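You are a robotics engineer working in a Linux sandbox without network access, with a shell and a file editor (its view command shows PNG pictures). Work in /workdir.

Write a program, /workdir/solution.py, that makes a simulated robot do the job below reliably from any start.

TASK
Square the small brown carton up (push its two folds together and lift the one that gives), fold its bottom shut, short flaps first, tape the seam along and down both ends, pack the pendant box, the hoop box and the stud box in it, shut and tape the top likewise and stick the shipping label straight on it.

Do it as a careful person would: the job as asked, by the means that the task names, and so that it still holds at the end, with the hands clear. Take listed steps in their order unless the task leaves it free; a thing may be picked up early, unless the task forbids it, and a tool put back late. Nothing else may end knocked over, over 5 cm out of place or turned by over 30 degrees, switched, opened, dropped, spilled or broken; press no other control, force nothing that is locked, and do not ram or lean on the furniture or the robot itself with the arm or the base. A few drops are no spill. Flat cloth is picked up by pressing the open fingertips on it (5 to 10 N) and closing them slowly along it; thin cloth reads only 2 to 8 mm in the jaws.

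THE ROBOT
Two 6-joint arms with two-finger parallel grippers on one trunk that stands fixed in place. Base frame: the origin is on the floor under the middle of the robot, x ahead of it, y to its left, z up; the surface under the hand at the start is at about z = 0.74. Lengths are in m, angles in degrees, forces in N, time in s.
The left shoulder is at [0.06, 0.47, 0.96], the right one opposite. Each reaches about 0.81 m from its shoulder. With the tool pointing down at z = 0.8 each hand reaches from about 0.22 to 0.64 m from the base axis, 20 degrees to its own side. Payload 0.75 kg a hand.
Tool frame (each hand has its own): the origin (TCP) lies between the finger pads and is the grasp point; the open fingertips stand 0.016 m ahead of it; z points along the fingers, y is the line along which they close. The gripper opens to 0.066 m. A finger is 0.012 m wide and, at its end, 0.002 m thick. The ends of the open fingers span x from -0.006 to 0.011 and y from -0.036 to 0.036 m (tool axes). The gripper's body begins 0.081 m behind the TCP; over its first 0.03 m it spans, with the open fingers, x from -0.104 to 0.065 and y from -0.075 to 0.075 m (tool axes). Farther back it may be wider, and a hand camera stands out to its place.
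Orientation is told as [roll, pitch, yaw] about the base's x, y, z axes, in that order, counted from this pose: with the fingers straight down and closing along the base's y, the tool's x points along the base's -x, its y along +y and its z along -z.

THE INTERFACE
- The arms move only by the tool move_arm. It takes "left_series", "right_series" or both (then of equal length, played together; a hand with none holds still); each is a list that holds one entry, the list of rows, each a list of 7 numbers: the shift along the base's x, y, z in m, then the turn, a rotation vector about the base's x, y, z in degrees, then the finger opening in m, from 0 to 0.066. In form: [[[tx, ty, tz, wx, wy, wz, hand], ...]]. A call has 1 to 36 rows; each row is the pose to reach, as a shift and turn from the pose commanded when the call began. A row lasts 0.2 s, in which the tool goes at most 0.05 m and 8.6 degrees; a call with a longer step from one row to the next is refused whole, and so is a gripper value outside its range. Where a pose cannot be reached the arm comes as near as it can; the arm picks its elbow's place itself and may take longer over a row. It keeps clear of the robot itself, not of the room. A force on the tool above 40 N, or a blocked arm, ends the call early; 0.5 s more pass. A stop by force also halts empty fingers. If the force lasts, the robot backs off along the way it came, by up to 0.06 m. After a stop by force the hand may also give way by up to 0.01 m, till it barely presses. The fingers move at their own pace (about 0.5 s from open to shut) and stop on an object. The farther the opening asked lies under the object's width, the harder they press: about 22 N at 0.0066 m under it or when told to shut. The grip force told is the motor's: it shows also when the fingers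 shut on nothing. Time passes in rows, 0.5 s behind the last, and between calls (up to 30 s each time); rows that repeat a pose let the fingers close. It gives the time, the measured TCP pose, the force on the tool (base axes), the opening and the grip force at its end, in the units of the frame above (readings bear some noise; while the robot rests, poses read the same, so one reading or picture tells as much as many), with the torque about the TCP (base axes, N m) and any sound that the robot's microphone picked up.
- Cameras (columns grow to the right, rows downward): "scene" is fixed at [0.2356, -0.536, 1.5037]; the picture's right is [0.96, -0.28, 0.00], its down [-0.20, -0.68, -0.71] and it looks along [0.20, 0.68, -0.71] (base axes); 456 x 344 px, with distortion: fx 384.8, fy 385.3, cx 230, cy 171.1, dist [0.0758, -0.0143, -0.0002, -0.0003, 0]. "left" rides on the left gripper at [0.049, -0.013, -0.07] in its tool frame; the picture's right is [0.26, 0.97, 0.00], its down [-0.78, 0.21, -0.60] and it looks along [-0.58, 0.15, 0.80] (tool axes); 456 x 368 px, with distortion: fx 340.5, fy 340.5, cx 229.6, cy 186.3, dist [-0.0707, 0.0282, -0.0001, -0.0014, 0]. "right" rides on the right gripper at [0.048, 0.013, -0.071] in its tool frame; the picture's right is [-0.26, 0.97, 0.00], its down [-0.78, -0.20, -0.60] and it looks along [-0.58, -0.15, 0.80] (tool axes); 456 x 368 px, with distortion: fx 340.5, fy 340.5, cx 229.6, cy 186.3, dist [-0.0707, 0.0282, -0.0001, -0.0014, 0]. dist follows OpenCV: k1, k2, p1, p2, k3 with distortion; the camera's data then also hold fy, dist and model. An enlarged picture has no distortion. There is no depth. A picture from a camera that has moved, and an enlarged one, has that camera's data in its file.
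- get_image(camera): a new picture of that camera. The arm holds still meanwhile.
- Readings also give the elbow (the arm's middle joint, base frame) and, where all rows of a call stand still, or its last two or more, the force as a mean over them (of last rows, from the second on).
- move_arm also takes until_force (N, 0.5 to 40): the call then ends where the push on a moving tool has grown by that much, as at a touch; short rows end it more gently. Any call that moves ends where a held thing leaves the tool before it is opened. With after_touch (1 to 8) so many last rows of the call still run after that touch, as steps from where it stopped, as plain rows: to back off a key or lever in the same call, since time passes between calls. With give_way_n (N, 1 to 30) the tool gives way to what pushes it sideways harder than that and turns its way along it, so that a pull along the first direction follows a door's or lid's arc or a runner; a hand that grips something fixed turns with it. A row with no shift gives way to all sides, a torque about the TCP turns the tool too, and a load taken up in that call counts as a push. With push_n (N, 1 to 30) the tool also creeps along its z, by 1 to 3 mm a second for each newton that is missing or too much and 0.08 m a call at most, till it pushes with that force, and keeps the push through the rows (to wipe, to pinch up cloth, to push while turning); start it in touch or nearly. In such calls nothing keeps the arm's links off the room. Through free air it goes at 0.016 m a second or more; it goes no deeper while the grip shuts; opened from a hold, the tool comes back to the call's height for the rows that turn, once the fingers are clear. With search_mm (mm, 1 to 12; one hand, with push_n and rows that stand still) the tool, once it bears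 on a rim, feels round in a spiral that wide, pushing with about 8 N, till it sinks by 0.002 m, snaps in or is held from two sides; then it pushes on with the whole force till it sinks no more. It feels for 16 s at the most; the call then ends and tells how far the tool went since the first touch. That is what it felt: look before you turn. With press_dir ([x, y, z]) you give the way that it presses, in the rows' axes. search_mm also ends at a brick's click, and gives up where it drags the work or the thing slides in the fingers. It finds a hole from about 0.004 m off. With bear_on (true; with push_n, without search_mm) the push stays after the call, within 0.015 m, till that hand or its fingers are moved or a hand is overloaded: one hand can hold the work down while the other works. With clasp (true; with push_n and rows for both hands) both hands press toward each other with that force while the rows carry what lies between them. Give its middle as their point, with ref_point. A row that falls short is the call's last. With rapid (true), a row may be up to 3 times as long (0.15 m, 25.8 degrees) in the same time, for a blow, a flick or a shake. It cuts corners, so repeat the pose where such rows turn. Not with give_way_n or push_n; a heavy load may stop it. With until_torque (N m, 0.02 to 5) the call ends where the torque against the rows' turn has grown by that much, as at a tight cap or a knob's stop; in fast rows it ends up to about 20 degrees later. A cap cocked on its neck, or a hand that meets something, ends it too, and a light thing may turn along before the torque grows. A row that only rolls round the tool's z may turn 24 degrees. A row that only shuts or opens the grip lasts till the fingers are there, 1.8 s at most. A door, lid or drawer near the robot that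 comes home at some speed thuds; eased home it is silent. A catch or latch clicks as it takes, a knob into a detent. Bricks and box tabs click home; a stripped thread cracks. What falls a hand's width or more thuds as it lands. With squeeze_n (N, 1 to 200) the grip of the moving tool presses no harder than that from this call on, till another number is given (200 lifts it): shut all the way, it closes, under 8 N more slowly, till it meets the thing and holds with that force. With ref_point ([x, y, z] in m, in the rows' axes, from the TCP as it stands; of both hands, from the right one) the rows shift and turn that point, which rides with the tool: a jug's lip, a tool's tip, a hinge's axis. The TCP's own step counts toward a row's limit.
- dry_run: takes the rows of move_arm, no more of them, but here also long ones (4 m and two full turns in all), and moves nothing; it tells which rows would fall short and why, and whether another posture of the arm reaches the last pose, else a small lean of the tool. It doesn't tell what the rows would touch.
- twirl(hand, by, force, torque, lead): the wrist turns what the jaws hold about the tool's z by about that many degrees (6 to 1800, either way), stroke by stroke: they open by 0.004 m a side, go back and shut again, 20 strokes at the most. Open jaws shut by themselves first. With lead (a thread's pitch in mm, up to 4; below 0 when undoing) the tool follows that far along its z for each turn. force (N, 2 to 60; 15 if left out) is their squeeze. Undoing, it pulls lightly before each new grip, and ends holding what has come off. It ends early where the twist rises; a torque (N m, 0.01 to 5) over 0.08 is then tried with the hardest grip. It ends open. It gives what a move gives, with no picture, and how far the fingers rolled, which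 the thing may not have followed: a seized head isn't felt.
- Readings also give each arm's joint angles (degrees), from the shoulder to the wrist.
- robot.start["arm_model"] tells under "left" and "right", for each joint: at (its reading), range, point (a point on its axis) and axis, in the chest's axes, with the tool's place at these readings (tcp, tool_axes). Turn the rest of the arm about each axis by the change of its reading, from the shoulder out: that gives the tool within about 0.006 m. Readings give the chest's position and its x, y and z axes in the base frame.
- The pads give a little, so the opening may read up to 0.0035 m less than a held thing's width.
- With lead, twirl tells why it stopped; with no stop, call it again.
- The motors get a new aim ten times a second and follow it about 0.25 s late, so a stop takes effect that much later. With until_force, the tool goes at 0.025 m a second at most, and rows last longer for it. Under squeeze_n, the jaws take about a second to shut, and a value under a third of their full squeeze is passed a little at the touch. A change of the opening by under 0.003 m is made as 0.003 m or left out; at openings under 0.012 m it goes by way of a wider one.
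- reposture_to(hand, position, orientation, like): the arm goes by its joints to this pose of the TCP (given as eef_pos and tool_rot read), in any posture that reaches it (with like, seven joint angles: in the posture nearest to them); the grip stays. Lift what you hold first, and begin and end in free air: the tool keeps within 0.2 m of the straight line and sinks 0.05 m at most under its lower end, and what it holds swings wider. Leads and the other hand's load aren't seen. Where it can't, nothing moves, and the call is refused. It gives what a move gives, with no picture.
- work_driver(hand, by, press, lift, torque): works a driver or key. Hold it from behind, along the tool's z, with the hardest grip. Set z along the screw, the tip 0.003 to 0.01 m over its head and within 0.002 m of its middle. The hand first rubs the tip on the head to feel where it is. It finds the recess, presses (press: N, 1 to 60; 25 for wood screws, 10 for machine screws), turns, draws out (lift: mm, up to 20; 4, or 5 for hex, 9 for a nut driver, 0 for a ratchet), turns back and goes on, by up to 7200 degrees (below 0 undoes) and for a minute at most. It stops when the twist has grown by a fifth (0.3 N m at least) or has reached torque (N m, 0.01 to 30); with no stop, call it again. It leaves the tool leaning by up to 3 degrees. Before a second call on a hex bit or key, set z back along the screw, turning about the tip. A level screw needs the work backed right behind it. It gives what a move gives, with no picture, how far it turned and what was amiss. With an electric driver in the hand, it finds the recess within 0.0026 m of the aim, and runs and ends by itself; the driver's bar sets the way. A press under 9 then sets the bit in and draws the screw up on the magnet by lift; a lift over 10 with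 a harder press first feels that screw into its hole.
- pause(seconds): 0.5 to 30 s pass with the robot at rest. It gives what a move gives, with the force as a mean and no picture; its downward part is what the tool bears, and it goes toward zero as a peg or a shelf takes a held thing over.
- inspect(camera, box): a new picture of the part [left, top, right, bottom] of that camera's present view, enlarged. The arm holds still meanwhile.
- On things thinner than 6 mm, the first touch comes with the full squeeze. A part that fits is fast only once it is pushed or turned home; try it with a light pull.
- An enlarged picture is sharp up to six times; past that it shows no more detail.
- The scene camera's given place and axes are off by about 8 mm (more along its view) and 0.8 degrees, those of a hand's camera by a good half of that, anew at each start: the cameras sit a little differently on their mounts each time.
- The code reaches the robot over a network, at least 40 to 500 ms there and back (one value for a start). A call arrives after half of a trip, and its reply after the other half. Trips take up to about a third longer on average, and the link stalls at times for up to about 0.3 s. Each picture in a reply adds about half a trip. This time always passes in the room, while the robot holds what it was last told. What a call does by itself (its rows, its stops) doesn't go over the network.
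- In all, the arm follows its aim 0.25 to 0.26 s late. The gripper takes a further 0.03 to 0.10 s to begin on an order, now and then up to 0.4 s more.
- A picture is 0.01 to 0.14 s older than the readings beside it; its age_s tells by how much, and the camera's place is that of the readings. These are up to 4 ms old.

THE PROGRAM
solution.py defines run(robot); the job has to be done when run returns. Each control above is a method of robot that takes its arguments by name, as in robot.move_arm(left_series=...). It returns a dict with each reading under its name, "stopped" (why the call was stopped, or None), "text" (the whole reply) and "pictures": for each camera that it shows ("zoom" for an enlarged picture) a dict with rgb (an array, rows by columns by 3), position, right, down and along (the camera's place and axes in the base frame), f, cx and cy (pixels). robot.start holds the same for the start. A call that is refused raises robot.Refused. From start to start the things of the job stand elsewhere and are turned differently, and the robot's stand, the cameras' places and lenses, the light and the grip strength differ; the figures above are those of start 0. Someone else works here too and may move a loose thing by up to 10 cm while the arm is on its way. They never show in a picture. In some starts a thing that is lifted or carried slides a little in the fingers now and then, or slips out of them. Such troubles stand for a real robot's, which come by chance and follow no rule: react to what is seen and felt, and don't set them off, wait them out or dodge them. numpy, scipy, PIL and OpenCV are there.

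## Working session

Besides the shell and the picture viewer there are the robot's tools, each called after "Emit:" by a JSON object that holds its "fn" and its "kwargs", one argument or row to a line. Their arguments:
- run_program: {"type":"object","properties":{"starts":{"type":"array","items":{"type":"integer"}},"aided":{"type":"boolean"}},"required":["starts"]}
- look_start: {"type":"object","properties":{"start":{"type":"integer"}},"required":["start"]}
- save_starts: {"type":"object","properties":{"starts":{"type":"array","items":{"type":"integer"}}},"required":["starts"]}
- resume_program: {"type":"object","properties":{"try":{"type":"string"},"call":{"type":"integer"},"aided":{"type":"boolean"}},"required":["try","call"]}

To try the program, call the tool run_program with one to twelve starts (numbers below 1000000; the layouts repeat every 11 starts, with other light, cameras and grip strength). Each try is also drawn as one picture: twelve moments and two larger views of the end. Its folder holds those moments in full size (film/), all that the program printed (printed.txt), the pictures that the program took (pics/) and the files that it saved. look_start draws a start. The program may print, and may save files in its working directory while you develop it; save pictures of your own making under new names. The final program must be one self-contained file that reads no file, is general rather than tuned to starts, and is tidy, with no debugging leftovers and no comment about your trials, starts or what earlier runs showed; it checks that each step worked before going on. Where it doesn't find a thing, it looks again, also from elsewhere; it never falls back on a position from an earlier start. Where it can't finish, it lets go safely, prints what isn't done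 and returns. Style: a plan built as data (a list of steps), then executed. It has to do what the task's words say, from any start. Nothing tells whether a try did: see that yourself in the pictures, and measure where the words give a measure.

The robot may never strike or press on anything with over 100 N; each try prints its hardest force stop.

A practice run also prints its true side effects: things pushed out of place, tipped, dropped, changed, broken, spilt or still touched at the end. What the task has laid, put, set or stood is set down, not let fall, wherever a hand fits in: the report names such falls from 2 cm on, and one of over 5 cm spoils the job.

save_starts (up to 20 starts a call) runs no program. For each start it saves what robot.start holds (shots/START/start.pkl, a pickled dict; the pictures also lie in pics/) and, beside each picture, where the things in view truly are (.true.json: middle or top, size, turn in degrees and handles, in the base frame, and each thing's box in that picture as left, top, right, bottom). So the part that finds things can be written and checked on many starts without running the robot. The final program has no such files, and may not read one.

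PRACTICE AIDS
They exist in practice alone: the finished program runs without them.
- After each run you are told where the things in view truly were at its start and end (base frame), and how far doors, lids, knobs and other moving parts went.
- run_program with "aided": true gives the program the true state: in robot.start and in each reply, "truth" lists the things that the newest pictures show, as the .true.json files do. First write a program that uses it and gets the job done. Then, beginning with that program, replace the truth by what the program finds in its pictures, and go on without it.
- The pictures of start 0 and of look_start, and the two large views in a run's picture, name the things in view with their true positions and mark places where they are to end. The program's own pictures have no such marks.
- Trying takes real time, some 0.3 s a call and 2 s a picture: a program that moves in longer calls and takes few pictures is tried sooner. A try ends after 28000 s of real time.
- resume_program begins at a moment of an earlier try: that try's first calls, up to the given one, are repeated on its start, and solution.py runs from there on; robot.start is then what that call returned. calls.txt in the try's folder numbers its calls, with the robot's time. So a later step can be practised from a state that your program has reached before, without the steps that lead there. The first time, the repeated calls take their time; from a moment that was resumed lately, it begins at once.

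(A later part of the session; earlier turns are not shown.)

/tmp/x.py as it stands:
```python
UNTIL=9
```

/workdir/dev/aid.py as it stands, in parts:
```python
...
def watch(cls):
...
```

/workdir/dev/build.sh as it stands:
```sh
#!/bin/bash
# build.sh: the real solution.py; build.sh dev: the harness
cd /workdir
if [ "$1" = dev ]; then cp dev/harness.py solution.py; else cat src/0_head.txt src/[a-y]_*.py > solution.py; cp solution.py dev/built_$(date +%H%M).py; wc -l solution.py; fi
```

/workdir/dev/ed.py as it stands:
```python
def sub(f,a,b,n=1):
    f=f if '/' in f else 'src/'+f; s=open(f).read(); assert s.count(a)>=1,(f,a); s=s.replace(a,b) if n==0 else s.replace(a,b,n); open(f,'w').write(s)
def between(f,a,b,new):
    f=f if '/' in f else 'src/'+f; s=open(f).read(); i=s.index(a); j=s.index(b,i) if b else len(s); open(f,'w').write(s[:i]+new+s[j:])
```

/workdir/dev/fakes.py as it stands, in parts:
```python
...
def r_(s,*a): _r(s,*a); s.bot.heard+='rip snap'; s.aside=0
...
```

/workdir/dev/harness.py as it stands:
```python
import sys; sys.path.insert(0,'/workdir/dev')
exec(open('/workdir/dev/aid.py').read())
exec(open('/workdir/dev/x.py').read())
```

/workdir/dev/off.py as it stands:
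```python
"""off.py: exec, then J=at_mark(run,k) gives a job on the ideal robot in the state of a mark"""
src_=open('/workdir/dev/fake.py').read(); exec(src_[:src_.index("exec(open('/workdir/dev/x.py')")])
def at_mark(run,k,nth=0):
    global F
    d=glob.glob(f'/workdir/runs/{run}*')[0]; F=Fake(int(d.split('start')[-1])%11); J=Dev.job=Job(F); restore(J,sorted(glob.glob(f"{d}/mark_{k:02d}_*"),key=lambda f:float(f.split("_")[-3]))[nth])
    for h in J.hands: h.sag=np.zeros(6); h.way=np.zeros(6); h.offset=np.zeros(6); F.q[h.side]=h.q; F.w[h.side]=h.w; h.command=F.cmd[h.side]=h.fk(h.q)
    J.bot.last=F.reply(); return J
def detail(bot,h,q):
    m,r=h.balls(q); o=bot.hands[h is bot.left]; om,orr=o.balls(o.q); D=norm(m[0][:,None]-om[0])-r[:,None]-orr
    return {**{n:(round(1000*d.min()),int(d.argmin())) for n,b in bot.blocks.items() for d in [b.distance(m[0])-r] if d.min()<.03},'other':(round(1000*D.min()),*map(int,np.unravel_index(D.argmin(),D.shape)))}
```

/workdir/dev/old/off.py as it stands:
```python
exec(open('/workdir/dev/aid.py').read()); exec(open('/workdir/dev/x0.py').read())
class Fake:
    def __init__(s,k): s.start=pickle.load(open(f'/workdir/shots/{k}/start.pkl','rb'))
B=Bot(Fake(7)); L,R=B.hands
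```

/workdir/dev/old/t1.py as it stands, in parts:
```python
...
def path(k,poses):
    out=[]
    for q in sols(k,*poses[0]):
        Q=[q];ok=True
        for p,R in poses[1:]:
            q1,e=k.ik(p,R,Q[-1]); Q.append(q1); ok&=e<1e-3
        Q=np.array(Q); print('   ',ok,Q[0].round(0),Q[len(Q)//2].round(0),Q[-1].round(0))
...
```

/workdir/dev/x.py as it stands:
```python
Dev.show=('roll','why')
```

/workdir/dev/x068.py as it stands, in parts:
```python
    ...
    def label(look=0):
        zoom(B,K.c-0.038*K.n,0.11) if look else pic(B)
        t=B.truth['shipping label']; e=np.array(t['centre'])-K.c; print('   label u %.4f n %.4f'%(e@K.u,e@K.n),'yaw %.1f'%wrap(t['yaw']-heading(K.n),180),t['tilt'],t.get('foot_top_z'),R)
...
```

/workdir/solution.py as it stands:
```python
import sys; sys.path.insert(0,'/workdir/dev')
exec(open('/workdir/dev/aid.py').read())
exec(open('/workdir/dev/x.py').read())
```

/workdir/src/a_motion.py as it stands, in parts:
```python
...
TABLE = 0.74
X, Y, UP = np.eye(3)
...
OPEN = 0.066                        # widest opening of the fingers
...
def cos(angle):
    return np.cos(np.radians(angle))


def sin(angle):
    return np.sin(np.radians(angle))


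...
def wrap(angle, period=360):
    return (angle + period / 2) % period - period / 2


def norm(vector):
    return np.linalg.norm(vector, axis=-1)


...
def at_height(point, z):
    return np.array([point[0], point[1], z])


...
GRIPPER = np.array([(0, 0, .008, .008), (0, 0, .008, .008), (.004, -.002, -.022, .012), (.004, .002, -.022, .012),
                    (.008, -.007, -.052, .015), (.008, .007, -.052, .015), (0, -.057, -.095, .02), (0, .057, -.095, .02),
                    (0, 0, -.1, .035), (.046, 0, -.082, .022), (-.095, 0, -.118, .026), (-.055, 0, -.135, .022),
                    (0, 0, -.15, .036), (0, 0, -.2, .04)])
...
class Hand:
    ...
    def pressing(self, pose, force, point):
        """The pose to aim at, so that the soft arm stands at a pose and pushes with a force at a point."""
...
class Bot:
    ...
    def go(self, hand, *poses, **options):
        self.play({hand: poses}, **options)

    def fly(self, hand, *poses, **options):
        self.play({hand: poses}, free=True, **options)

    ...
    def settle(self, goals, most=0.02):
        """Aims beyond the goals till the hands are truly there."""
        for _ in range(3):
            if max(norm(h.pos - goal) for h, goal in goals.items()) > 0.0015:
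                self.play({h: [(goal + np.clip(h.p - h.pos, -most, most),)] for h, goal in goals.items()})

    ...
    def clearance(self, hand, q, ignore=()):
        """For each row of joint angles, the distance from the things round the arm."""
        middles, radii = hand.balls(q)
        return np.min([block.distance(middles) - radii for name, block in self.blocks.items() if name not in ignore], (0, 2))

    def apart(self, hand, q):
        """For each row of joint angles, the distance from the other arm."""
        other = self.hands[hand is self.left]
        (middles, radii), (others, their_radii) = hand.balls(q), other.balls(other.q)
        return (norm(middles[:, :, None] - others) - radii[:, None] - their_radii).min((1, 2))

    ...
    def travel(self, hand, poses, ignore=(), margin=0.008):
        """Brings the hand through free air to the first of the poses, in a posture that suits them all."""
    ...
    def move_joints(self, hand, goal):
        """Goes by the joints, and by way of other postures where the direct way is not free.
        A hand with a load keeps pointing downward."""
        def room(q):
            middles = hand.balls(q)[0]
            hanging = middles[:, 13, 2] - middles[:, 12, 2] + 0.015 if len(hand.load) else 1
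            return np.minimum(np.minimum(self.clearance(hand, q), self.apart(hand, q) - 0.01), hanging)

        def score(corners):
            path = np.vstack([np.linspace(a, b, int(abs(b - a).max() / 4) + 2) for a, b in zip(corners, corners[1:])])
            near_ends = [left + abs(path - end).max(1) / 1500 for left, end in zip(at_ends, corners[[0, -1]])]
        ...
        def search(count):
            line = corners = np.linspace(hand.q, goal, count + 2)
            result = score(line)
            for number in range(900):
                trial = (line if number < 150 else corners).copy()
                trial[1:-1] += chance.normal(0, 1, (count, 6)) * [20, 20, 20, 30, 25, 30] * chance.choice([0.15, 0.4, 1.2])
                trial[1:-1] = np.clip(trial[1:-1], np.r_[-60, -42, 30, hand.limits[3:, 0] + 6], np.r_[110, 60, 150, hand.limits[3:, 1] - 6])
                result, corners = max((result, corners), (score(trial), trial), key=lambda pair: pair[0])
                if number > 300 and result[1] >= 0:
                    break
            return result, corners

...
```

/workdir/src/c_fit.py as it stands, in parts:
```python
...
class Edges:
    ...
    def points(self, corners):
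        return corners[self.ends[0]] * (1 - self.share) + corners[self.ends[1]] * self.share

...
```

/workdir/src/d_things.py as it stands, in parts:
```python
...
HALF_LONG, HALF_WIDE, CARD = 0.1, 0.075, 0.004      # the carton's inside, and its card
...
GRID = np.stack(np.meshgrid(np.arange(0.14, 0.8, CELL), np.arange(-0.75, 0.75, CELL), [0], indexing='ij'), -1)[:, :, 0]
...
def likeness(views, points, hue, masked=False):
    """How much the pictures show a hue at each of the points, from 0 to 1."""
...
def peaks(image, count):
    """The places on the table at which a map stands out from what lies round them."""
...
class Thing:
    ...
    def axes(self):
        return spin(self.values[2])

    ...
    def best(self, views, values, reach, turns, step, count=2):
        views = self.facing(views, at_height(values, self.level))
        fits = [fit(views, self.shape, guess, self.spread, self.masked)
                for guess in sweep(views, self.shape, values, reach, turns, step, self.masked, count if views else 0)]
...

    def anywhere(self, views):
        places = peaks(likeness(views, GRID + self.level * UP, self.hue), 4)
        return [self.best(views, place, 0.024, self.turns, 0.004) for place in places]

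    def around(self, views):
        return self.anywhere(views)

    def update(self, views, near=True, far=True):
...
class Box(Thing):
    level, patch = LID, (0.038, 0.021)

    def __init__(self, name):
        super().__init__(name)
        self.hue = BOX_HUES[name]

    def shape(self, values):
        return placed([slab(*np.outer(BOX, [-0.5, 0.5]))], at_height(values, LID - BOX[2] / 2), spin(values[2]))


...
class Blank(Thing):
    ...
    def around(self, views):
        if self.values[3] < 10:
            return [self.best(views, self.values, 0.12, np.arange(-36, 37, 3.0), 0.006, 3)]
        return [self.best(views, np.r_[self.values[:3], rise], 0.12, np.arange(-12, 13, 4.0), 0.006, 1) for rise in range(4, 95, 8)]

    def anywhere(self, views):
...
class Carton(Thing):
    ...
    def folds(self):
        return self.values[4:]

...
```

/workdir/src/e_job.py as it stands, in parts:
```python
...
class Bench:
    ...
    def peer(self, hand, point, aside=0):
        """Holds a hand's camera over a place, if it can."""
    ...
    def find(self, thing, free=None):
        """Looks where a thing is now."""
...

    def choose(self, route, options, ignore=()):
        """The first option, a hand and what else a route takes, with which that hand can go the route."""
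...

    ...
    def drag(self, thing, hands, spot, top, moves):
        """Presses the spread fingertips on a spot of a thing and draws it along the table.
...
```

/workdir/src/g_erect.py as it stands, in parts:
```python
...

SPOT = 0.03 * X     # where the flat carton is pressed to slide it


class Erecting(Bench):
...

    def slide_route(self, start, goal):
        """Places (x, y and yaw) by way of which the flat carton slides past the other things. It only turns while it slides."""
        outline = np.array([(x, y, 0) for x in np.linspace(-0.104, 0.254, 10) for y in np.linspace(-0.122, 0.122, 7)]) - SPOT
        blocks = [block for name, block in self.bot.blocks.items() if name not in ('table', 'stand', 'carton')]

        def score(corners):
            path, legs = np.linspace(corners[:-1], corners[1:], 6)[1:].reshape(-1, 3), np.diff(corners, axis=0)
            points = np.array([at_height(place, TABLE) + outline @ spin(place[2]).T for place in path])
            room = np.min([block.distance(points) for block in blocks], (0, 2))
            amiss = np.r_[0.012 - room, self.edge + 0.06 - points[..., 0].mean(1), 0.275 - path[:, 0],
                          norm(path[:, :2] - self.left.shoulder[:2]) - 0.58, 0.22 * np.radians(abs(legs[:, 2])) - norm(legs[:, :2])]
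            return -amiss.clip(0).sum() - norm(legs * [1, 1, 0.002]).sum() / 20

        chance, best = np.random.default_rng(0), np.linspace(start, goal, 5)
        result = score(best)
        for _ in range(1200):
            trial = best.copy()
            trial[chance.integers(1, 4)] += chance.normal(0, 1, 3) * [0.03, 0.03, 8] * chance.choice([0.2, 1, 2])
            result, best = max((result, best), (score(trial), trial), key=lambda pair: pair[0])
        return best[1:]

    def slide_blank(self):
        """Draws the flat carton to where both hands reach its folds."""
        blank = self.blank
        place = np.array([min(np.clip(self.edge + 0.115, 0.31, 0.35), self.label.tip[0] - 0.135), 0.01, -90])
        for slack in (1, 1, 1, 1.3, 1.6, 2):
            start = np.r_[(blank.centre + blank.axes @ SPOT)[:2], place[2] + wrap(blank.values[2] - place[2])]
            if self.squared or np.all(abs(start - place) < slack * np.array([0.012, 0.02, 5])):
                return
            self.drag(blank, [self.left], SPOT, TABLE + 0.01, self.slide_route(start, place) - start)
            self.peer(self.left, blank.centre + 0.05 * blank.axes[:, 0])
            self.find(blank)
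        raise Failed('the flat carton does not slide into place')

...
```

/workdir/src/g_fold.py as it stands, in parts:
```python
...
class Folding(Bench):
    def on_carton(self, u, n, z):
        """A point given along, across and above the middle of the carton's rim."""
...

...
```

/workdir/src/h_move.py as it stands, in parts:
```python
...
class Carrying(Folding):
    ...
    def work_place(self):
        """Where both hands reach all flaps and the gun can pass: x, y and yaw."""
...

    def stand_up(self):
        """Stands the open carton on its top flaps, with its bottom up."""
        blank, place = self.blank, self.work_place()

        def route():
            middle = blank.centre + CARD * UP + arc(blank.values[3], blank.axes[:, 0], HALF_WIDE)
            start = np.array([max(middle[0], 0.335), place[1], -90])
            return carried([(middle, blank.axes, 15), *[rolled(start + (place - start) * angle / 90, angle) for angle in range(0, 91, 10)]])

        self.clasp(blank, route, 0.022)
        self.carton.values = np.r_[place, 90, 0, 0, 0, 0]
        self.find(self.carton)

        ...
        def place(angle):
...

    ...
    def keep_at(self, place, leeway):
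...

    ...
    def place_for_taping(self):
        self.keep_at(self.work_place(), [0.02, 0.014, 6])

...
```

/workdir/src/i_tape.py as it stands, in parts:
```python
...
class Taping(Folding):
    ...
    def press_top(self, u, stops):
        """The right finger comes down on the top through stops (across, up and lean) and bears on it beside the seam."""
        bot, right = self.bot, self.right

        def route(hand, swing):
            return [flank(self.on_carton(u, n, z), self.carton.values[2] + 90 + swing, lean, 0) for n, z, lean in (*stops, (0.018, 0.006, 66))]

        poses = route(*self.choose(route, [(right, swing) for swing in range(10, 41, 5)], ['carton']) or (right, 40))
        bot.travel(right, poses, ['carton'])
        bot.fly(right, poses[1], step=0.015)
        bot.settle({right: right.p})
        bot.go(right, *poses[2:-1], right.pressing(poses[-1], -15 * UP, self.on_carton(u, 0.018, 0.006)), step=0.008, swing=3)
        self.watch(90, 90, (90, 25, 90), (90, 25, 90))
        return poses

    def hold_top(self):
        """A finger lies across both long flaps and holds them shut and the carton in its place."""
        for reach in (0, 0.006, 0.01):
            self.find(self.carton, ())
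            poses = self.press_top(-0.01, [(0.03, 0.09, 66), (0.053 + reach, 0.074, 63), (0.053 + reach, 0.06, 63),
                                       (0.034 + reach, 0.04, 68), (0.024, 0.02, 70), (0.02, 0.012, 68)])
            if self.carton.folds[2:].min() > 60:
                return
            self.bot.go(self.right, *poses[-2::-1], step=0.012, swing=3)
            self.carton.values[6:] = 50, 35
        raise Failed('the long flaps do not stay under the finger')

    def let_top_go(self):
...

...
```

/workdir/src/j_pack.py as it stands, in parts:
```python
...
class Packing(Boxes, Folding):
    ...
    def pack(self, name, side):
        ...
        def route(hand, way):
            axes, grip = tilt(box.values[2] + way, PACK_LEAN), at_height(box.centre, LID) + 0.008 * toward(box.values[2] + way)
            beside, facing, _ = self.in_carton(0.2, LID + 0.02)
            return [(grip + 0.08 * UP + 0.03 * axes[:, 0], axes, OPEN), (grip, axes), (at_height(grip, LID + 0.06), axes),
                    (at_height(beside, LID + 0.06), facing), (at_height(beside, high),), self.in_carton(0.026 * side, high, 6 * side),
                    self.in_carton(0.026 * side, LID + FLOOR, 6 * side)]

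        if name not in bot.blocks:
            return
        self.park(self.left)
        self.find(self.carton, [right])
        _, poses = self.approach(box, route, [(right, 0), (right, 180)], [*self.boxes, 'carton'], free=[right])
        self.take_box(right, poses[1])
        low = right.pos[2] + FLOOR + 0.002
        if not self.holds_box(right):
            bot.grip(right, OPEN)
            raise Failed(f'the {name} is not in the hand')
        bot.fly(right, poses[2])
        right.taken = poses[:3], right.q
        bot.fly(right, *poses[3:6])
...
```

View /workdir/pics/m.png

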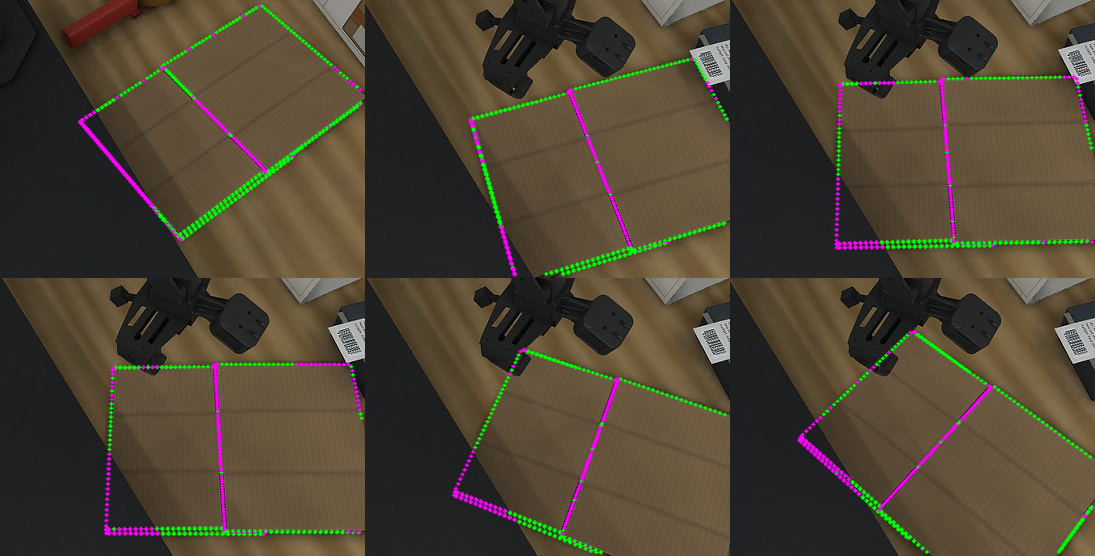

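```bash
cd /workdir; cat > /tmp/e.py <<'E'
exec(open('/workdir/dev/ed.py').read())
f='src/g_erect.py'
sub(f,"""SPOT = 0.03 * X     # where the flat carton is pressed to slide it
""","""NEAR_SPOT, FAR_SPOT = 0.03 * X, 0.2 * X     # where the flat carton is pressed to slide it, and to swing it round
TWIST = 2.4                                 # the fingertips turn it by so many radians for each metre that it slides
""")
between(f,"    def slide_route(self","        blocks = [block",'''    def slide_route(self, spot, start, goal):
        """Places (x, y and yaw) by way of which a spot of the flat carton slides, so that it passes the other things.
        The carton tends to trail behind that spot."""
        outline = np.array([(x, y, 0) for x in np.linspace(-0.104, 0.254, 10) for y in np.linspace(-0.122, 0.122, 7)]) - spot
        lever = spot[0] - HALF_WIDE
''')
sub(f,"""            amiss = np.r_[0.012 - room, self.edge + 0.06 - points[..., 0].mean(1), 0.275 - path[:, 0],
                          norm(path[:, :2] - self.left.shoulder[:2]) - 0.58, 0.22 * np.radians(abs(legs[:, 2])) - norm(legs[:, :2])]
""","""            yaws = corners[1:, 2] - legs[:, 2] / 2
            trailing = (legs[:, 1] * cos(yaws) - legs[:, 0] * sin(yaws)) * lever / (lever ** 2 + 0.113 ** 2)
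            amiss = np.r_[0.012 - room, self.edge + 0.06 - points[..., 0].mean(1), 0.275 - path[:, 0],
                          norm(path[:, :2] - self.left.shoulder[:2]) - 0.58,
                          abs(np.radians(legs[:, 2]) - trailing) / TWIST - norm(legs[:, :2])]
""")
between(f,"        for slack in (1, 1, 1, 1.3, 1.6, 2):","            self.peer(self.left",'''        for slack in (1, 1, 1.2, 1.4, 1.6, 2):
            askew = wrap(blank.values[2] - place[2])
            spot = NEAR_SPOT if abs(askew) < 50 else FAR_SPOT
            start = np.r_[(blank.centre + blank.axes @ spot)[:2], place[2] + askew]
            if self.squared or np.all(abs(start - place) < slack * np.array([0.012, 0.02, 5])):
                return
            self.drag(blank, [self.left], spot, TABLE + 0.01, self.slide_route(spot, start, place) - start)
''')
f='src/d_things.py'
sub(f,"""    def anywhere(self, views):
        places = peaks(likeness(views, GRID + self.level * UP, self.hue), 4)
        return [self.best(views, place, 0.024, self.turns, 0.004) for place in places]

    def around(self, views):
        return self.anywhere(views)
""","""    def anywhere(self, views, within=2.0):
        alike = likeness(views, GRID + self.level * UP, self.hue) * (norm(GRID - at_height(self.values, 0)) < within)
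        return [self.best(views, place, 0.024, self.turns, 0.004) for place in peaks(alike, 4)]

    def around(self, views):
        return self.anywhere(views, 0.17)
""")
sub(f,"    level, patch = LID, (0.038, 0.021)\n","    level, patch, enough, sure = LID, (0.038, 0.021), 0.48, 0.66\n")
sub(f,"0.12, np.arange(-36, 37, 3.0), 0.006, 3)]\n        return [self.best(views, np.r_","0.12, np.arange(-60, 61, 3.0), 0.006, 3)]\n        return [self.best(views, np.r_")
f='src/j_pack.py'
sub(f,"(grip + 0.08 * UP + 0.03 * axes[:, 0], axes, OPEN)","(grip + 0.095 * UP + 0.07 * axes[:, 0], axes, OPEN)")
sub(f,"self.find(self.carton, [right])","self.find(self.carton)")
sub(f,", [*self.boxes, 'carton'], free=[right])",", [*self.boxes, 'carton'])")
f='src/a_motion.py'
sub(f,'''        A hand with a load keeps pointing downward."""''','''        A hand with a load keeps it ahead of the robot and keeps pointing downward."""''')
sub(f,"""            hanging = middles[:, 13, 2] - middles[:, 12, 2] + 0.015 if len(hand.load) else 1
            return np.minimum(np.minimum(self.clearance(hand, q), self.apart(hand, q) - 0.01), hanging)
""","""            rooms = [self.clearance(hand, q), self.apart(hand, q) - 0.01]
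            if len(hand.load):
                rooms += [middles[:, 13, 2] - middles[:, 12, 2] + 0.015, middles[:, len(GRIPPER):-6, 0].min(1) - 0.16]
            return np.min(rooms, 0)
""")
sub(f,"""                trial[1:-1] = np.clip(trial[1:-1], np.r_[-60, -42, 30, hand.limits[3:, 0] + 6], np.r_[110, 60, 150, hand.limits[3:, 1] - 6])
""","""                trial[1:-1] = np.clip(trial[1:-1], [-60, -42, 30, -167, -97, -167], [110, 60, 150, 167, 100, 167])
""")
f='src/i_tape.py'
between(f,"        poses = route(*self.choose(route, [(right, swing)","        self.watch(90, 90, (90, 25",'''        poses = route(*self.choose(route, [(right, swing) for swing in range(10, 41, 5)], ['carton']) or (right, 40))
        for force in (14, 11, 8):
            bot.travel(right, poses, ['carton'])
            bot.fly(right, poses[1], step=0.015)
            bot.settle({right: right.p})
            try:
                bot.go(right, *poses[2:-1], right.pressing(poses[-1], -force * UP, self.on_carton(u, 0.018, 0.006)), step=0.008, swing=3)
                break
            except Failed:
                self.let_top_go()
''')
sub(f,"""        self.watch(90, 90, (90, 25, 90), (90, 25, 90))
        return poses
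""","""        self.watch(90, 90, (90, 25, 90), (90, 25, 90))
""")
between(f,"            poses = self.press_top(-0.01","            self.carton.values[6:] = 50, 35",'''            self.press_top(-0.01, [(0.03, 0.09, 66), (0.053 + reach, 0.074, 63), (0.053 + reach, 0.06, 63),
                                   (0.034 + reach, 0.04, 68), (0.024, 0.02, 70), (0.02, 0.012, 68)])
            if self.carton.folds[2:].min() > 60:
                return
            self.let_top_go()
''')
sub('src/h_move.py',"self.keep_at(self.work_place(), [0.02, 0.014, 6])","self.keep_at(self.work_place(), [0.016, 0.011, 6])")
E
python3 /tmp/e.py; cat dev/ed.py; sed -n '/def slide_route/,/def touch_table/p' src/g_erect.py; sed -n '/def press_top/,/def roll/p' src/i_tape.py
```

```text
def sub(f,a,b,n=1):
    f=f if '/' in f else 'src/'+f; s=open(f).read(); assert s.count(a)>=1,(f,a); s=s.replace(a,b) if n==0 else s.replace(a,b,n); open(f,'w').write(s)
def between(f,a,b,new):
    f=f if '/' in f else 'src/'+f; s=open(f).read(); i=s.index(a); j=s.index(b,i) if b else len(s); open(f,'w').write(s[:i]+new+s[j:])
    def slide_route(self, spot, start, goal):
        """Places (x, y and yaw) by way of which a spot of the flat carton slides, so that it passes the other things.
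        The carton tends to trail behind that spot."""
        outline = np.array([(x, y, 0) for x in np.linspace(-0.104, 0.254, 10) for y in np.linspace(-0.122, 0.122, 7)]) - spot
        lever = spot[0] - HALF_WIDE
        blocks = [block for name, block in self.bot.blocks.items() if name not in ('table', 'stand', 'carton')]

        def score(corners):
            path, legs = np.linspace(corners[:-1], corners[1:], 6)[1:].reshape(-1, 3), np.diff(corners, axis=0)
            points = np.array([at_height(place, TABLE) + outline @ spin(place[2]).T for place in path])
            room = np.min([block.distance(points) for block in blocks], (0, 2))
            yaws = corners[1:, 2] - legs[:, 2] / 2
            trailing = (legs[:, 1] * cos(yaws) - legs[:, 0] * sin(yaws)) * lever / (lever ** 2 + 0.113 ** 2)
            amiss = np.r_[0.012 - room, self.edge + 0.06 - points[..., 0].mean(1), 0.275 - path[:, 0],
                          norm(path[:, :2] - self.left.shoulder[:2]) - 0.58,
                          abs(np.radians(legs[:, 2]) - trailing) / TWIST - norm(legs[:, :2])]
            return -amiss.clip(0).sum() - norm(legs * [1, 1, 0.002]).sum() / 20

        chance, best = np.random.default_rng(0), np.linspace(start, goal, 5)
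        result = score(best)
        for _ in range(1200):
            trial = best.copy()
            trial[chance.integers(1, 4)] += chance.normal(0, 1, 3) * [0.03, 0.03, 8] * chance.choice([0.2, 1, 2])
            result, best = max((result, best), (score(trial), trial), key=lambda pair: pair[0])
        return best[1:]

    def slide_blank(self):
        """Draws the flat carton to where both hands reach its folds."""
        blank = self.blank
        place = np.array([min(np.clip(self.edge + 0.115, 0.31, 0.35), self.label.tip[0] - 0.135), 0.01, -90])
        for slack in (1, 1, 1.2, 1.4, 1.6, 2):
            askew = wrap(blank.values[2] - place[2])
            spot = NEAR_SPOT if abs(askew) < 50 else FAR_SPOT
            start = np.r_[(blank.centre + blank.axes @ spot)[:2], place[2] + askew]
            if self.squared or np.all(abs(start - place) < slack * np.array([0.012, 0.02, 5])):
                return
            self.drag(blank, [self.left], spot, TABLE + 0.01, self.slide_route(spot, start, place) - start)
            self.peer(self.left, blank.centre + 0.05 * blank.axes[:, 0])
            self.find(blank)
        raise Failed('the flat carton does not slide into place')

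    def touch_table(self, hand, tip, axes):
    def press_top(self, u, stops):
        """The right finger comes down on the top through stops (across, up and lean) and bears on it beside the seam."""
        bot, right = self.bot, self.right

        def route(hand, swing):
            return [flank(self.on_carton(u, n, z), self.carton.values[2] + 90 + swing, lean, 0) for n, z, lean in (*stops, (0.018, 0.006, 66))]

        poses = route(*self.choose(route, [(right, swing) for swing in range(10, 41, 5)], ['carton']) or (right, 40))
        for force in (14, 11, 8):
            bot.travel(right, poses, ['carton'])
            bot.fly(right, poses[1], step=0.015)
            bot.settle({right: right.p})
            try:
                bot.go(right, *poses[2:-1], right.pressing(poses[-1], -force * UP, self.on_carton(u, 0.018, 0.006)), step=0.008, swing=3)
                break
            except Failed:
                self.let_top_go()
        self.watch(90, 90, (90, 25, 90), (90, 25, 90))

    def hold_top(self):
        """A finger lies across both long flaps and holds them shut and the carton in its place."""
        for reach in (0, 0.006, 0.01):
            self.find(self.carton, ())
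            self.press_top(-0.01, [(0.03, 0.09, 66), (0.053 + reach, 0.074, 63), (0.053 + reach, 0.06, 63),
                                   (0.034 + reach, 0.04, 68), (0.024, 0.02, 70), (0.02, 0.012, 68)])
            if self.carton.folds[2:].min() > 60:
                return
            self.let_top_go()
            self.carton.values[6:] = 50, 35
        raise Failed('the long flaps do not stay under the finger')

    def let_top_go(self):
        right, axes = self.right, self.right.rot
        self.bot.go(right, (right.pos + 0.012 * UP, axes),
                    (right.pos + 0.06 * UP - 0.06 * self.carton.axes[:, 1], tilt(heading(axes[:, 2]), 56, 180)), step=0.012, swing=3)

    def roll(self, *stops):
```

```bash
cd /workdir; (for l in 10 2 3 5; do python3 dev/fake.py $l > /tmp/fake_$l.txt 2>&1 & done; wait); tail -qn2 /tmp/fake_{10,2,3,5}.txt | cut -c1-200; nproc; cat > /tmp/t.py <<'E'
exec(open('/workdir/dev/off.py').read())
for run in ('109_start76','109_start69','109_start75','108_start57'):
    J=at_mark(run,2); b=J.blank
    place = np.array([min(np.clip(J.edge + 0.115, 0.31, 0.35), J.label.tip[0] - 0.135), 0.01, -90])
    askew = wrap(b.values[2] - place[2]); spot = NEAR_SPOT if abs(askew) < 50 else FAR_SPOT
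    start = np.r_[(b.centre + b.axes @ spot)[:2], place[2] + askew]; print(run,start,*J.slide_route(spot,start,place))
E
python3 /tmp/t.py
```

```text
END t 0
   calls 643 rows 1812 pics 117 97s
END t 0
   calls 614 rows 1763 pics 111 112s
END t 0
   calls 625 rows 1776 pics 110 84s
END t 0
   calls 623 rows 1766 pics 115 91s
2
109_start76 [0.477 0.252 8.744] [  0.44    0.198 -13.607] [  0.379   0.113 -48.673] [  0.365   0.092 -57.814] [  0.31   0.01 -90.  ]
109_start69 [   0.495    0.241 -126.894] [   0.459    0.183 -117.67 ] [   0.423    0.126 -108.447] [  0.386   0.068 -99.223] [  0.35   0.01 -90.  ]
109_start75 [  0.377   0.315 -91.179] [  0.37    0.239 -90.884] [  0.363   0.163 -90.59 ] [  0.357   0.086 -90.295] [  0.35   0.01 -90.  ]
108_start57 [  0.459   0.231 -67.039] [  0.369   0.23  -64.917] [  0.4     0.059 -86.869] [  0.389   0.071 -87.133] [  0.35   0.01 -90.  ]
```

```bash
cd /workdir; dev/build.sh; python3 -c "import ast;ast.parse(open('solution.py').read())"; python3 -m pyflakes solution.py 2>&1 | head
```

```text
2205 solution.py
python3.13: No module named pyflakes
```

Emit:
{"fn": "run_program", "kwargs": {
  "starts": [1000,1001,1002,1003,1004,1005]
}}

```text
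start 1000: the program ran to its end; ended at 1563 s after 857 calls; force stops 0; side effects: none; picture: runs/110_start1000/film.png
truly, at the start (base frame, m): pendant box middle [0.347, 0.066, 0.757], turned 19.0 degrees; small brown carton inside top [0.286, 0.181, 0.819], turned 8.0 degrees; hoop box middle [0.242, -0.111, 0.757], turned -96.0 degrees; stud box middle [0.395, -0.042, 0.757], turned -25.0 degrees; shipping label middle [0.57, -0.018, 0.815], turned -106.0 degrees; small brown carton back top flap middle [0.416, 0.324, 0.751], turned to 0.0 degrees (shut 90.0, open 0.0); small brown carton back wall middle [0.428, 0.241, 0.751], turned to 178.0 degrees (shut 90.0, open 0.0); small brown carton front top flap middle [0.268, 0.303, 0.742], turned to -0.0 degrees (shut 90.0, open 0.0); small brown carton left top flap middle [0.244, 0.295, 0.748], turned to 0.0 degrees (shut 90.0, open 0.0); small brown carton left wall middle [0.255, 0.216, 0.748], turned to 2.0 degrees (shut 90.0, open 0.0); small brown carton back bottom flap middle [0.44, 0.158, 0.751], turned to 0.0 degrees (shut 90.0, open 0.0); small brown carton left bottom flap middle [0.266, 0.137, 0.748], turned to 0.0 degrees (shut 90.0, open 0.0); small brown carton front bottom flap middle [0.292, 0.137, 0.742], turned to -0.0 degrees (shut 90.0, open 0.0); red tape gun middle [0.354, 0.504, 0.769], turned 10.0 degrees; leaflet middle [0.687, 0.31, 0.873], turned -95.0 degrees; black fan pendant middle [0.455, -0.315, 0.77], turned -90.0 degrees
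truly, at the end (base frame, m): small brown carton middle [0.448, -0.122, 0.787], turned -92.0 degrees; shipping label middle [0.332, -0.12, 0.835], turned 177.0 degrees; red tape gun middle [0.362, 0.509, 0.769], turned 16.0 degrees; hook bar middle [0.447, -0.52, 0.748], turned -90.0 degrees
truly, parts that move: small brown carton back top flap turns from 90 (shut) to 0 (open) degrees: 0 at the start, -0.3 to 90.3 on the way, 90 at the end; small brown carton back wall turns from 90 (shut) to 0 (open) degrees: 178 at the start, 45 to 178 on the way, 90.4 at the end; small brown carton front top flap turns from 90 (shut) to 0 (open) degrees: -0 at the start, -2.3 to 90.3 on the way, 90 at the end; small brown carton left top flap turns from 90 (shut) to 0 (open) degrees: 0 at the start, 0 to 95.4 on the way, 89.7 at the end; small brown carton left wall turns from 90 (shut) to 0 (open) degrees: 2 at the start, 2 to 135 on the way, 89.6 at the end; small brown carton back bottom flap turns from 90 (shut) to 0 (open) degrees: 0 at the start, -0.2 to 90.3 on the way, 90 at the end; small brown carton left bottom flap turns from 90 (shut) to 0 (open) degrees: 0 at the start, 0 to 96.7 on the way, 89.7 at the end; small brown carton front bottom flap turns from 90 (shut) to 0 (open) degrees: -0 at the start, -0.4 to 90.3 on the way, 90 at the end

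start 1001: the program ran to its end; ended at 1303 s after 842 calls; force stops 0; side effects: none; picture: runs/110_start1001/film.png
truly, at the start (base frame, m): pendant box middle [0.341, -0.163, 0.757], turned 95.0 degrees; small brown carton inside top [0.482, 0.287, 0.818], turned -123.0 degrees; hoop box middle [0.337, -0.034, 0.757], turned -151.0 degrees; stud box middle [0.439, -0.151, 0.757], turned 72.0 degrees; shipping label middle [0.536, -0.062, 0.815], turned -85.0 degrees; small brown carton back bottom flap middle [0.364, 0.185, 0.751], turned to 0.0 degrees (shut 90.0, open 0.0); small brown carton back wall middle [0.434, 0.14, 0.751], turned to 178.0 degrees (shut 90.0, open 0.0); small brown carton right wall middle [0.421, 0.119, 0.744], turned to 2.0 degrees (shut 90.0, open 0.0); small brown carton back top flap middle [0.505, 0.095, 0.751], turned to 0.0 degrees (shut 90.0, open 0.0); small brown carton right top flap middle [0.488, 0.075, 0.744], turned to -0.0 degrees (shut 90.0, open 0.0); small brown carton front bottom flap middle [0.445, 0.311, 0.742], turned to 0.0 degrees (shut 90.0, open 0.0); small brown carton left bottom flap middle [0.462, 0.33, 0.748], turned to 0.0 degrees (shut 90.0, open 0.0); small brown carton left wall middle [0.529, 0.287, 0.748], turned to 2.0 degrees (shut 90.0, open 0.0); label feeder middle [0.574, -0.058, 0.777], turned -85.0 degrees; small brown carton front top flap middle [0.586, 0.221, 0.742], turned to 0.0 degrees (shut 90.0, open 0.0); small brown carton left top flap middle [0.596, 0.244, 0.748], turned to 0.0 degrees (shut 90.0, open 0.0)
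truly, at the end (base frame, m): small brown carton middle [0.464, 0.11, 0.787], turned -101.0 degrees; shipping label middle [0.35, 0.127, 0.835], turned -11.0 degrees; red tape gun middle [0.458, 0.51, 0.769], turned 15.0 degrees; small brown carton left wall middle [0.407, 0.224, 0.787], turned to 89.5 degrees (shut 90.0, open 0.0); small brown carton left top flap middle [0.4, 0.186, 0.829], turned to 89.9 degrees (shut 90.0, open 0.0); small brown carton back top flap middle [0.35, 0.131, 0.833], turned to 90.3 degrees (shut 90.0, open 0.0); small brown carton back wall middle [0.313, 0.138, 0.787], turned to 90.5 degrees (shut 90.0, open 0.0); small brown carton left bottom flap middle [0.4, 0.186, 0.745], turned to 89.7 degrees (shut 90.0, open 0.0); small brown carton front top flap middle [0.426, 0.117, 0.833], turned to 90.2 degrees (shut 90.0, open 0.0)
truly, parts that move: small brown carton back bottom flap turns from 90 (shut) to 0 (open) degrees: 0 at the start, -0.2 to 90.3 on the way, 90 at the end; small brown carton back wall turns from 90 (shut) to 0 (open) degrees: 178 at the start, 45 to 178 on the way, 90.5 at the end; small brown carton right wall turns from 90 (shut) to 0 (open) degrees: 2 at the start, 2 to 135 on the way, 89.5 at the end; small brown carton back top flap turns from 90 (shut) to 0 (open) degrees: 0 at the start, -2.2 to 90.3 on the way, 90.3 at the end; small brown carton right top flap turns from 90 (shut) to 0 (open) degrees: -0 at the start, -0 to 97 on the way, 89.9 at the end; small brown carton front bottom flap turns from 90 (shut) to 0 (open) degrees: 0 at the start, 0 to 90.3 on the way, 90 at the end; small brown carton left bottom flap turns from 90 (shut) to 0 (open) degrees: 0 at the start, 0 to 96.7 on the way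, 89.7 at the end; small brown carton left wall turns from 90 (shut) to 0 (open) degrees: 2 at the start, 2 to 135 on the way, 89.5 at the end
hold_top: reposture_to is refused: it found no way there; nothing moved

start 1002: the program ran to its end; ended at 749 s after 439 calls; force stops 3, the hardest at 40 N; side effects: none; picture: runs/110_start1002/film.png
truly, at the start (base frame, m): small brown carton middle [0.415, 0.256, 0.742], turned -82.0 degrees; pendant box middle [0.272, -0.022, 0.757], turned 99.0 degrees; small brown carton inside top [0.376, 0.25, 0.818], turned -82.0 degrees; hoop box middle [0.381, -0.129, 0.757], turned -95.0 degrees; stud box middle [0.269, -0.157, 0.757], turned 151.0 degrees; shipping label middle [0.536, -0.104, 0.815], turned -77.0 degrees; small brown carton left wall middle [0.412, 0.28, 0.748], turned to 2.0 degrees (shut 90.0, open 0.0); small brown carton left bottom flap middle [0.332, 0.269, 0.748], turned to 0.0 degrees (shut 90.0, open 0.0); small brown carton front bottom flap middle [0.332, 0.243, 0.742], turned to 0.0 degrees (shut 90.0, open 0.0); small brown carton left top flap middle [0.491, 0.292, 0.748], turned to 0.0 degrees (shut 90.0, open 0.0); small brown carton right bottom flap middle [0.362, 0.071, 0.744], turned to -0.0 degrees (shut 90.0, open 0.0); small brown carton front top flap middle [0.498, 0.268, 0.742], turned to 0.0 degrees (shut 90.0, open 0.0); small brown carton back bottom flap middle [0.354, 0.095, 0.751], turned to 0.0 degrees (shut 90.0, open 0.0); label feeder middle [0.573, -0.095, 0.777], turned -77.0 degrees; small brown carton back wall middle [0.437, 0.107, 0.751], turned to 178.0 degrees (shut 90.0, open 0.0); black fan pendant middle [0.505, -0.315, 0.77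], turned -90.0 degrees
truly, at the end (base frame, m): small brown carton middle [0.323, 0.138, 0.861], turned -102.0 degrees; pendant box middle [0.285, -0.38, 0.757], turned 90.0 degrees; hoop box middle [0.284, -0.491, 0.757], turned -90.0 degrees; stud box middle [0.286, -0.599, 0.757], turned 91.0 degrees; shipping label middle [0.536, -0.104, 0.815], turned -77.0 degrees; small brown carton left wall middle [0.419, 0.221, 0.861], turned to 89.6 degrees (shut 90.0, open 0.0); small brown carton left bottom flap middle [0.411, 0.184, 0.905], turned to 87.0 degrees (shut 90.0, open 0.0); small brown carton front bottom flap middle [0.35, 0.132, 0.933], turned to 47.5 degrees (shut 90.0, open 0.0); small brown carton left top flap middle [0.419, 0.221, 0.782], turned to 0.0 degrees (shut 90.0, open 0.0); small brown carton front top flap middle [0.323, 0.138, 0.778], turned to 0.2 degrees (shut 90.0, open 0.0); small brown carton back bottom flap middle [0.453, 0.11, 0.939], turned to 33.2 degrees (shut 90.0, open 0.0); hook bar middle [0.497, -0.52, 0.748], turned -90.0 degrees; small brown carton right bottom flap middle [0.385, 0.059, 0.906], turned to 86.4 degrees (shut 90.0, open 0.0)
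truly, parts that move: small brown carton left wall turns from 90 (shut) to 0 (open) degrees: 2 at the start, 2 to 135 on the way, 89.6 at the end; small brown carton left bottom flap turns from 90 (shut) to 0 (open) degrees: 0 at the start, 0 to 96.9 on the way, 87 at the end; small brown carton front bottom flap turns from 90 (shut) to 0 (open) degrees: 0 at the start, 0 to 90.3 on the way, 47.5 at the end; small brown carton left top flap turns from 90 (shut) to 0 (open) degrees: 0 at the start, 0 to 0 on the way, 0 at the end; small brown carton right bottom flap turns from 90 (shut) to 0 (open) degrees: -0 at the start, -0 to 96.3 on the way, 86.4 at the end; small brown carton front top flap turns from 90 (shut) to 0 (open) degrees: 0 at the start, -1.2 to 2.5 on the way, 0.2 at the end; small brown carton back bottom flap turns from 90 (shut) to 0 (open) degrees: 0 at the start, -0.7 to 67.8 on the way, 33.2 at the end; small brown carton back wall turns from 90 (shut) to 0 (open) degrees: 178 at the start, 45 to 178 on the way, 90.4 at the end
raise_gun: stopped (left hand): the force on the tool passed its limit at 40 N (the readings are from after the stop); the commanded pose is now the measured one
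take_gun: no hand gets at the tape gun
take_gun: no hand gets at the tape gun
take_gun: no hand gets at the tape gun
Not done: start the tape on the bottom; tape along the bottom; end the tape on the bottom; put the tape gun back; turn the carton over; pack the pendant box; pack the hoop box; pack the stud box; fold the top shut; start the tape on the top; tape along the top; end the tape on the top; put the tape gun back; take the label; stick the label on

start 1003: the program ran to its end; ended at 1240 s after 815 calls; force stops 0; side effects: none; picture: runs/110_start1003/film.png
truly, at the start (base frame, m): pendant box middle [0.477, -0.169, 0.757], turned 6.0 degrees; small brown carton inside top [0.413, 0.228, 0.819], turned -64.0 degrees; hoop box middle [0.354, 0.016, 0.757], turned -90.0 degrees; stud box middle [0.539, -0.058, 0.757], turned -76.0 degrees; shipping label middle [0.619, -0.081, 0.815], turned -91.0 degrees; small brown carton left top flap middle [0.51, 0.303, 0.748], turned to 0.0 degrees (shut 90.0, open 0.0); small brown carton left wall middle [0.438, 0.268, 0.748], turned to 2.0 degrees (shut 90.0, open 0.0); small brown carton front top flap middle [0.524, 0.282, 0.742], turned to -0.0 degrees (shut 90.0, open 0.0); red tape gun middle [0.504, 0.504, 0.769], turned 10.0 degrees; small brown carton left bottom flap middle [0.366, 0.233, 0.748], turned to 0.0 degrees (shut 90.0, open 0.0); small brown carton front bottom flap middle [0.373, 0.209, 0.742], turned to -0.0 degrees (shut 90.0, open 0.0); small brown carton back top flap middle [0.589, 0.147, 0.751], turned to 0.0 degrees (shut 90.0, open 0.0); small brown carton back wall middle [0.514, 0.11, 0.751], turned to 178.0 degrees (shut 90.0, open 0.0); small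 brown carton back bottom flap middle [0.438, 0.074, 0.751], turned to 0.0 degrees (shut 90.0, open 0.0); label feeder middle [0.657, -0.082, 0.777], turned -91.0 degrees; leaflet middle [0.854, 0.301, 0.873], turned -95.0 degrees
truly, at the end (base frame, m): small brown carton middle [0.48, 0.087, 0.787], turned -103.0 degrees; shipping label middle [0.619, -0.081, 0.815], turned -91.0 degrees; red tape gun middle [0.512, 0.506, 0.769], turned 17.0 degrees; small brown carton left wall middle [0.428, 0.203, 0.787], turned to 89.8 degrees (shut 90.0, open 0.0); small brown carton left top flap middle [0.42, 0.166, 0.829], turned to 90.0 degrees (shut 90.0, open 0.0); small brown carton back top flap middle [0.368, 0.113, 0.833], turned to 89.3 degrees (shut 90.0, open 0.0); small brown carton back wall middle [0.33, 0.121, 0.787], turned to 90.2 degrees (shut 90.0, open 0.0)
truly, parts that move: small brown carton left top flap turns from 90 (shut) to 0 (open) degrees: 0 at the start, 0 to 95.8 on the way, 90 at the end; small brown carton left wall turns from 90 (shut) to 0 (open) degrees: 2 at the start, 2 to 135 on the way, 89.8 at the end; small brown carton front top flap turns from 90 (shut) to 0 (open) degrees: -0 at the start, -0.9 to 90.3 on the way, 90.3 at the end; small brown carton left bottom flap turns from 90 (shut) to 0 (open) degrees: 0 at the start, 0 to 96 on the way, 89.7 at the end; small brown carton front bottom flap turns from 90 (shut) to 0 (open) degrees: -0 at the start, -0.2 to 90.3 on the way, 90 at the end; small brown carton back top flap turns from 90 (shut) to 0 (open) degrees: 0 at the start, -1.6 to 90.3 on the way, 89.3 at the end; small brown carton back wall turns from 90 (shut) to 0 (open) degrees: 178 at the start, 45 to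 178 on the way, 90.2 at the end; small brown carton back bottom flap turns from 90 (shut) to 0 (open) degrees: 0 at the start, 0 to 90.3 on the way, 90 at the end
end_tape: the tape is not cut
end_tape: the tape is not cut
end_tape: the tape is not cut
end_tape: the tape is not cut
Not done: end the tape on the top; put the tape gun back; take the label; stick the label on

start 1004: the program ran to its end; ended at 1253 s after 842 calls; force stops 0; side effects: none; picture: runs/110_start1004/film.png
truly, at the start (base frame, m): pendant box middle [0.304, -0.074, 0.757], turned 21.0 degrees; small brown carton inside top [0.486, 0.291, 0.819], turned -127.0 degrees; hoop box middle [0.433, -0.074, 0.757], turned -76.0 degrees; stud box middle [0.525, -0.069, 0.757], turned 97.0 degrees; shipping label middle [0.609, -0.041, 0.815], turned -96.0 degrees; small brown carton back bottom flap middle [0.36, 0.198, 0.751], turned to 0.0 degrees (shut 90.0, open 0.0); small brown carton back wall middle [0.427, 0.147, 0.751], turned to 178.0 degrees (shut 90.0, open 0.0); small brown carton right wall middle [0.412, 0.127, 0.744], turned to 2.0 degrees (shut 90.0, open 0.0); small brown carton front bottom flap middle [0.45, 0.317, 0.742], turned to -0.0 degrees (shut 90.0, open 0.0); small brown carton left bottom flap middle [0.469, 0.335, 0.748], turned to 0.0 degrees (shut 90.0, open 0.0); small brown carton left wall middle [0.532, 0.287, 0.748], turned to 2.0 degrees (shut 90.0, open 0.0); small brown carton back top flap middle [0.494, 0.097, 0.751], turned to 0.0 degrees (shut 90.0, open 0.0); small brown carton right top flap middle [0.476, 0.079, 0.744], turned to -0.0 degrees (shut 90.0, open 0.0); small brown carton front top flap middle [0.584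, 0.217, 0.742], turned to -0.0 degrees (shut 90.0, open 0.0); small brown carton left top flap middle [0.596, 0.239, 0.748], turned to 0.0 degrees (shut 90.0, open 0.0); black fan pendant middle [0.555, -0.315, 0.77], turned -90.0 degrees
truly, at the end (base frame, m): small brown carton middle [0.465, 0.117, 0.787], turned -91.0 degrees; shipping label middle [0.352, 0.117, 0.835], turned 1.0 degrees; red tape gun middle [0.462, 0.507, 0.769], turned 15.0 degrees; small brown carton left wall middle [0.39, 0.22, 0.787], turned to 89.4 degrees (shut 90.0, open 0.0); small brown carton left top flap middle [0.389, 0.181, 0.829], turned to 89.8 degrees (shut 90.0, open 0.0); small brown carton back top flap middle [0.35, 0.118, 0.833], turned to 90.0 degrees (shut 90.0, open 0.0); small brown carton back wall middle [0.311, 0.118, 0.787], turned to 90.6 degrees (shut 90.0, open 0.0); small brown carton front top flap middle [0.427, 0.118, 0.833], turned to 90.1 degrees (shut 90.0, open 0.0)
truly, parts that move: small brown carton back bottom flap turns from 90 (shut) to 0 (open) degrees: 0 at the start, -0.5 to 90.3 on the way, 90 at the end; small brown carton back wall turns from 90 (shut) to 0 (open) degrees: 178 at the start, 45 to 178 on the way, 90.6 at the end; small brown carton right wall turns from 90 (shut) to 0 (open) degrees: 2 at the start, 2 to 94.1 on the way, 89.4 at the end; small brown carton front bottom flap turns from 90 (shut) to 0 (open) degrees: -0 at the start, -0.9 to 90.3 on the way, 90 at the end; small brown carton left bottom flap turns from 90 (shut) to 0 (open) degrees: 0 at the start, 0 to 96.1 on the way, 89.7 at the end; small brown carton left wall turns from 90 (shut) to 0 (open) degrees: 2 at the start, 2 to 135 on the way, 89.4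 at the end; small brown carton back top flap turns from 90 (shut) to 0 (open) degrees: 0 at the start, -0.2 to 90.3 on the way, 90 at the end; small brown carton right top flap turns from 90 (shut) to 0 (open) degrees: -0 at the start, -0 to 93.8 on the way, 89.8 at the end

start 1005: the program ran to its end; ended at 1209 s after 848 calls; force stops 0; side effects: none; picture: runs/110_start1005/film.png
truly, at the start (base frame, m): pendant box middle [0.44, 0.081, 0.757], turned 13.0 degrees; small brown carton inside top [0.391, 0.392, 0.818], turned -127.0 degrees; hoop box middle [0.287, -0.03, 0.757], turned 49.0 degrees; stud box middle [0.482, -0.109, 0.757], turned 145.0 degrees; shipping label middle [0.594, 0.053, 0.815], turned -101.0 degrees; small brown carton back wall middle [0.334, 0.248, 0.751], turned to 178.0 degrees (shut 90.0, open 0.0); small brown carton back bottom flap middle [0.266, 0.298, 0.751], turned to 0.0 degrees (shut 90.0, open 0.0); small brown carton right wall middle [0.318, 0.228, 0.744], turned to 2.0 degrees (shut 90.0, open 0.0); small brown carton back top flap middle [0.401, 0.198, 0.751], turned to 0.0 degrees (shut 90.0, open 0.0); small brown carton right top flap middle [0.383, 0.18, 0.744], turned to -0.0 degrees (shut 90.0, open 0.0); small brown carton left wall middle [0.438, 0.388, 0.748], turned to 2.0 degrees (shut 90.0, open 0.0); small brown carton front bottom flap middle [0.356, 0.418, 0.742], turned to 0.0 degrees (shut 90.0, open 0.0); small brown carton left bottom flap middle [0.374, 0.436, 0.748], turned to 0.0 degrees (shut 90.0, open 0.0); small brown carton front top flap middle [0.49, 0.318, 0.742], turned to 0.0 degrees (shut 90.0, open 0.0); small brown carton left top flap middle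 [0.502, 0.341, 0.748], turned to 0.0 degrees (shut 90.0, open 0.0); black fan pendant middle [0.505, -0.215, 0.77], turned -90.0 degrees
truly, at the end (base frame, m): small brown carton middle [0.479, -0.088, 0.787], turned -90.0 degrees; shipping label middle [0.365, -0.087, 0.835], turned 178.0 degrees; red tape gun middle [0.407, 0.601, 0.769], turned 5.0 degrees
truly, parts that move: small brown carton back wall turns from 90 (shut) to 0 (open) degrees: 178 at the start, 45 to 178 on the way, 90.3 at the end; small brown carton back bottom flap turns from 90 (shut) to 0 (open) degrees: 0 at the start, -0.5 to 90.3 on the way, 90 at the end; small brown carton right wall turns from 90 (shut) to 0 (open) degrees: 2 at the start, 2 to 135 on the way, 89.7 at the end; small brown carton back top flap turns from 90 (shut) to 0 (open) degrees: 0 at the start, -0.4 to 90.3 on the way, 90.1 at the end; small brown carton right top flap turns from 90 (shut) to 0 (open) degrees: -0 at the start, -0 to 94.6 on the way, 89.8 at the end; small brown carton left wall turns from 90 (shut) to 0 (open) degrees: 2 at the start, 2 to 135 on the way, 89.7 at the end; small brown carton front bottom flap turns from 90 (shut) to 0 (open) degrees: 0 at the start, -0.6 to 90.3 on the way, 90 at the end; small brown carton left bottom flap turns from 90 (shut) to 0 (open) degrees: 0 at the start, 0 to 96.1 on the way, 89.7 at the end
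```

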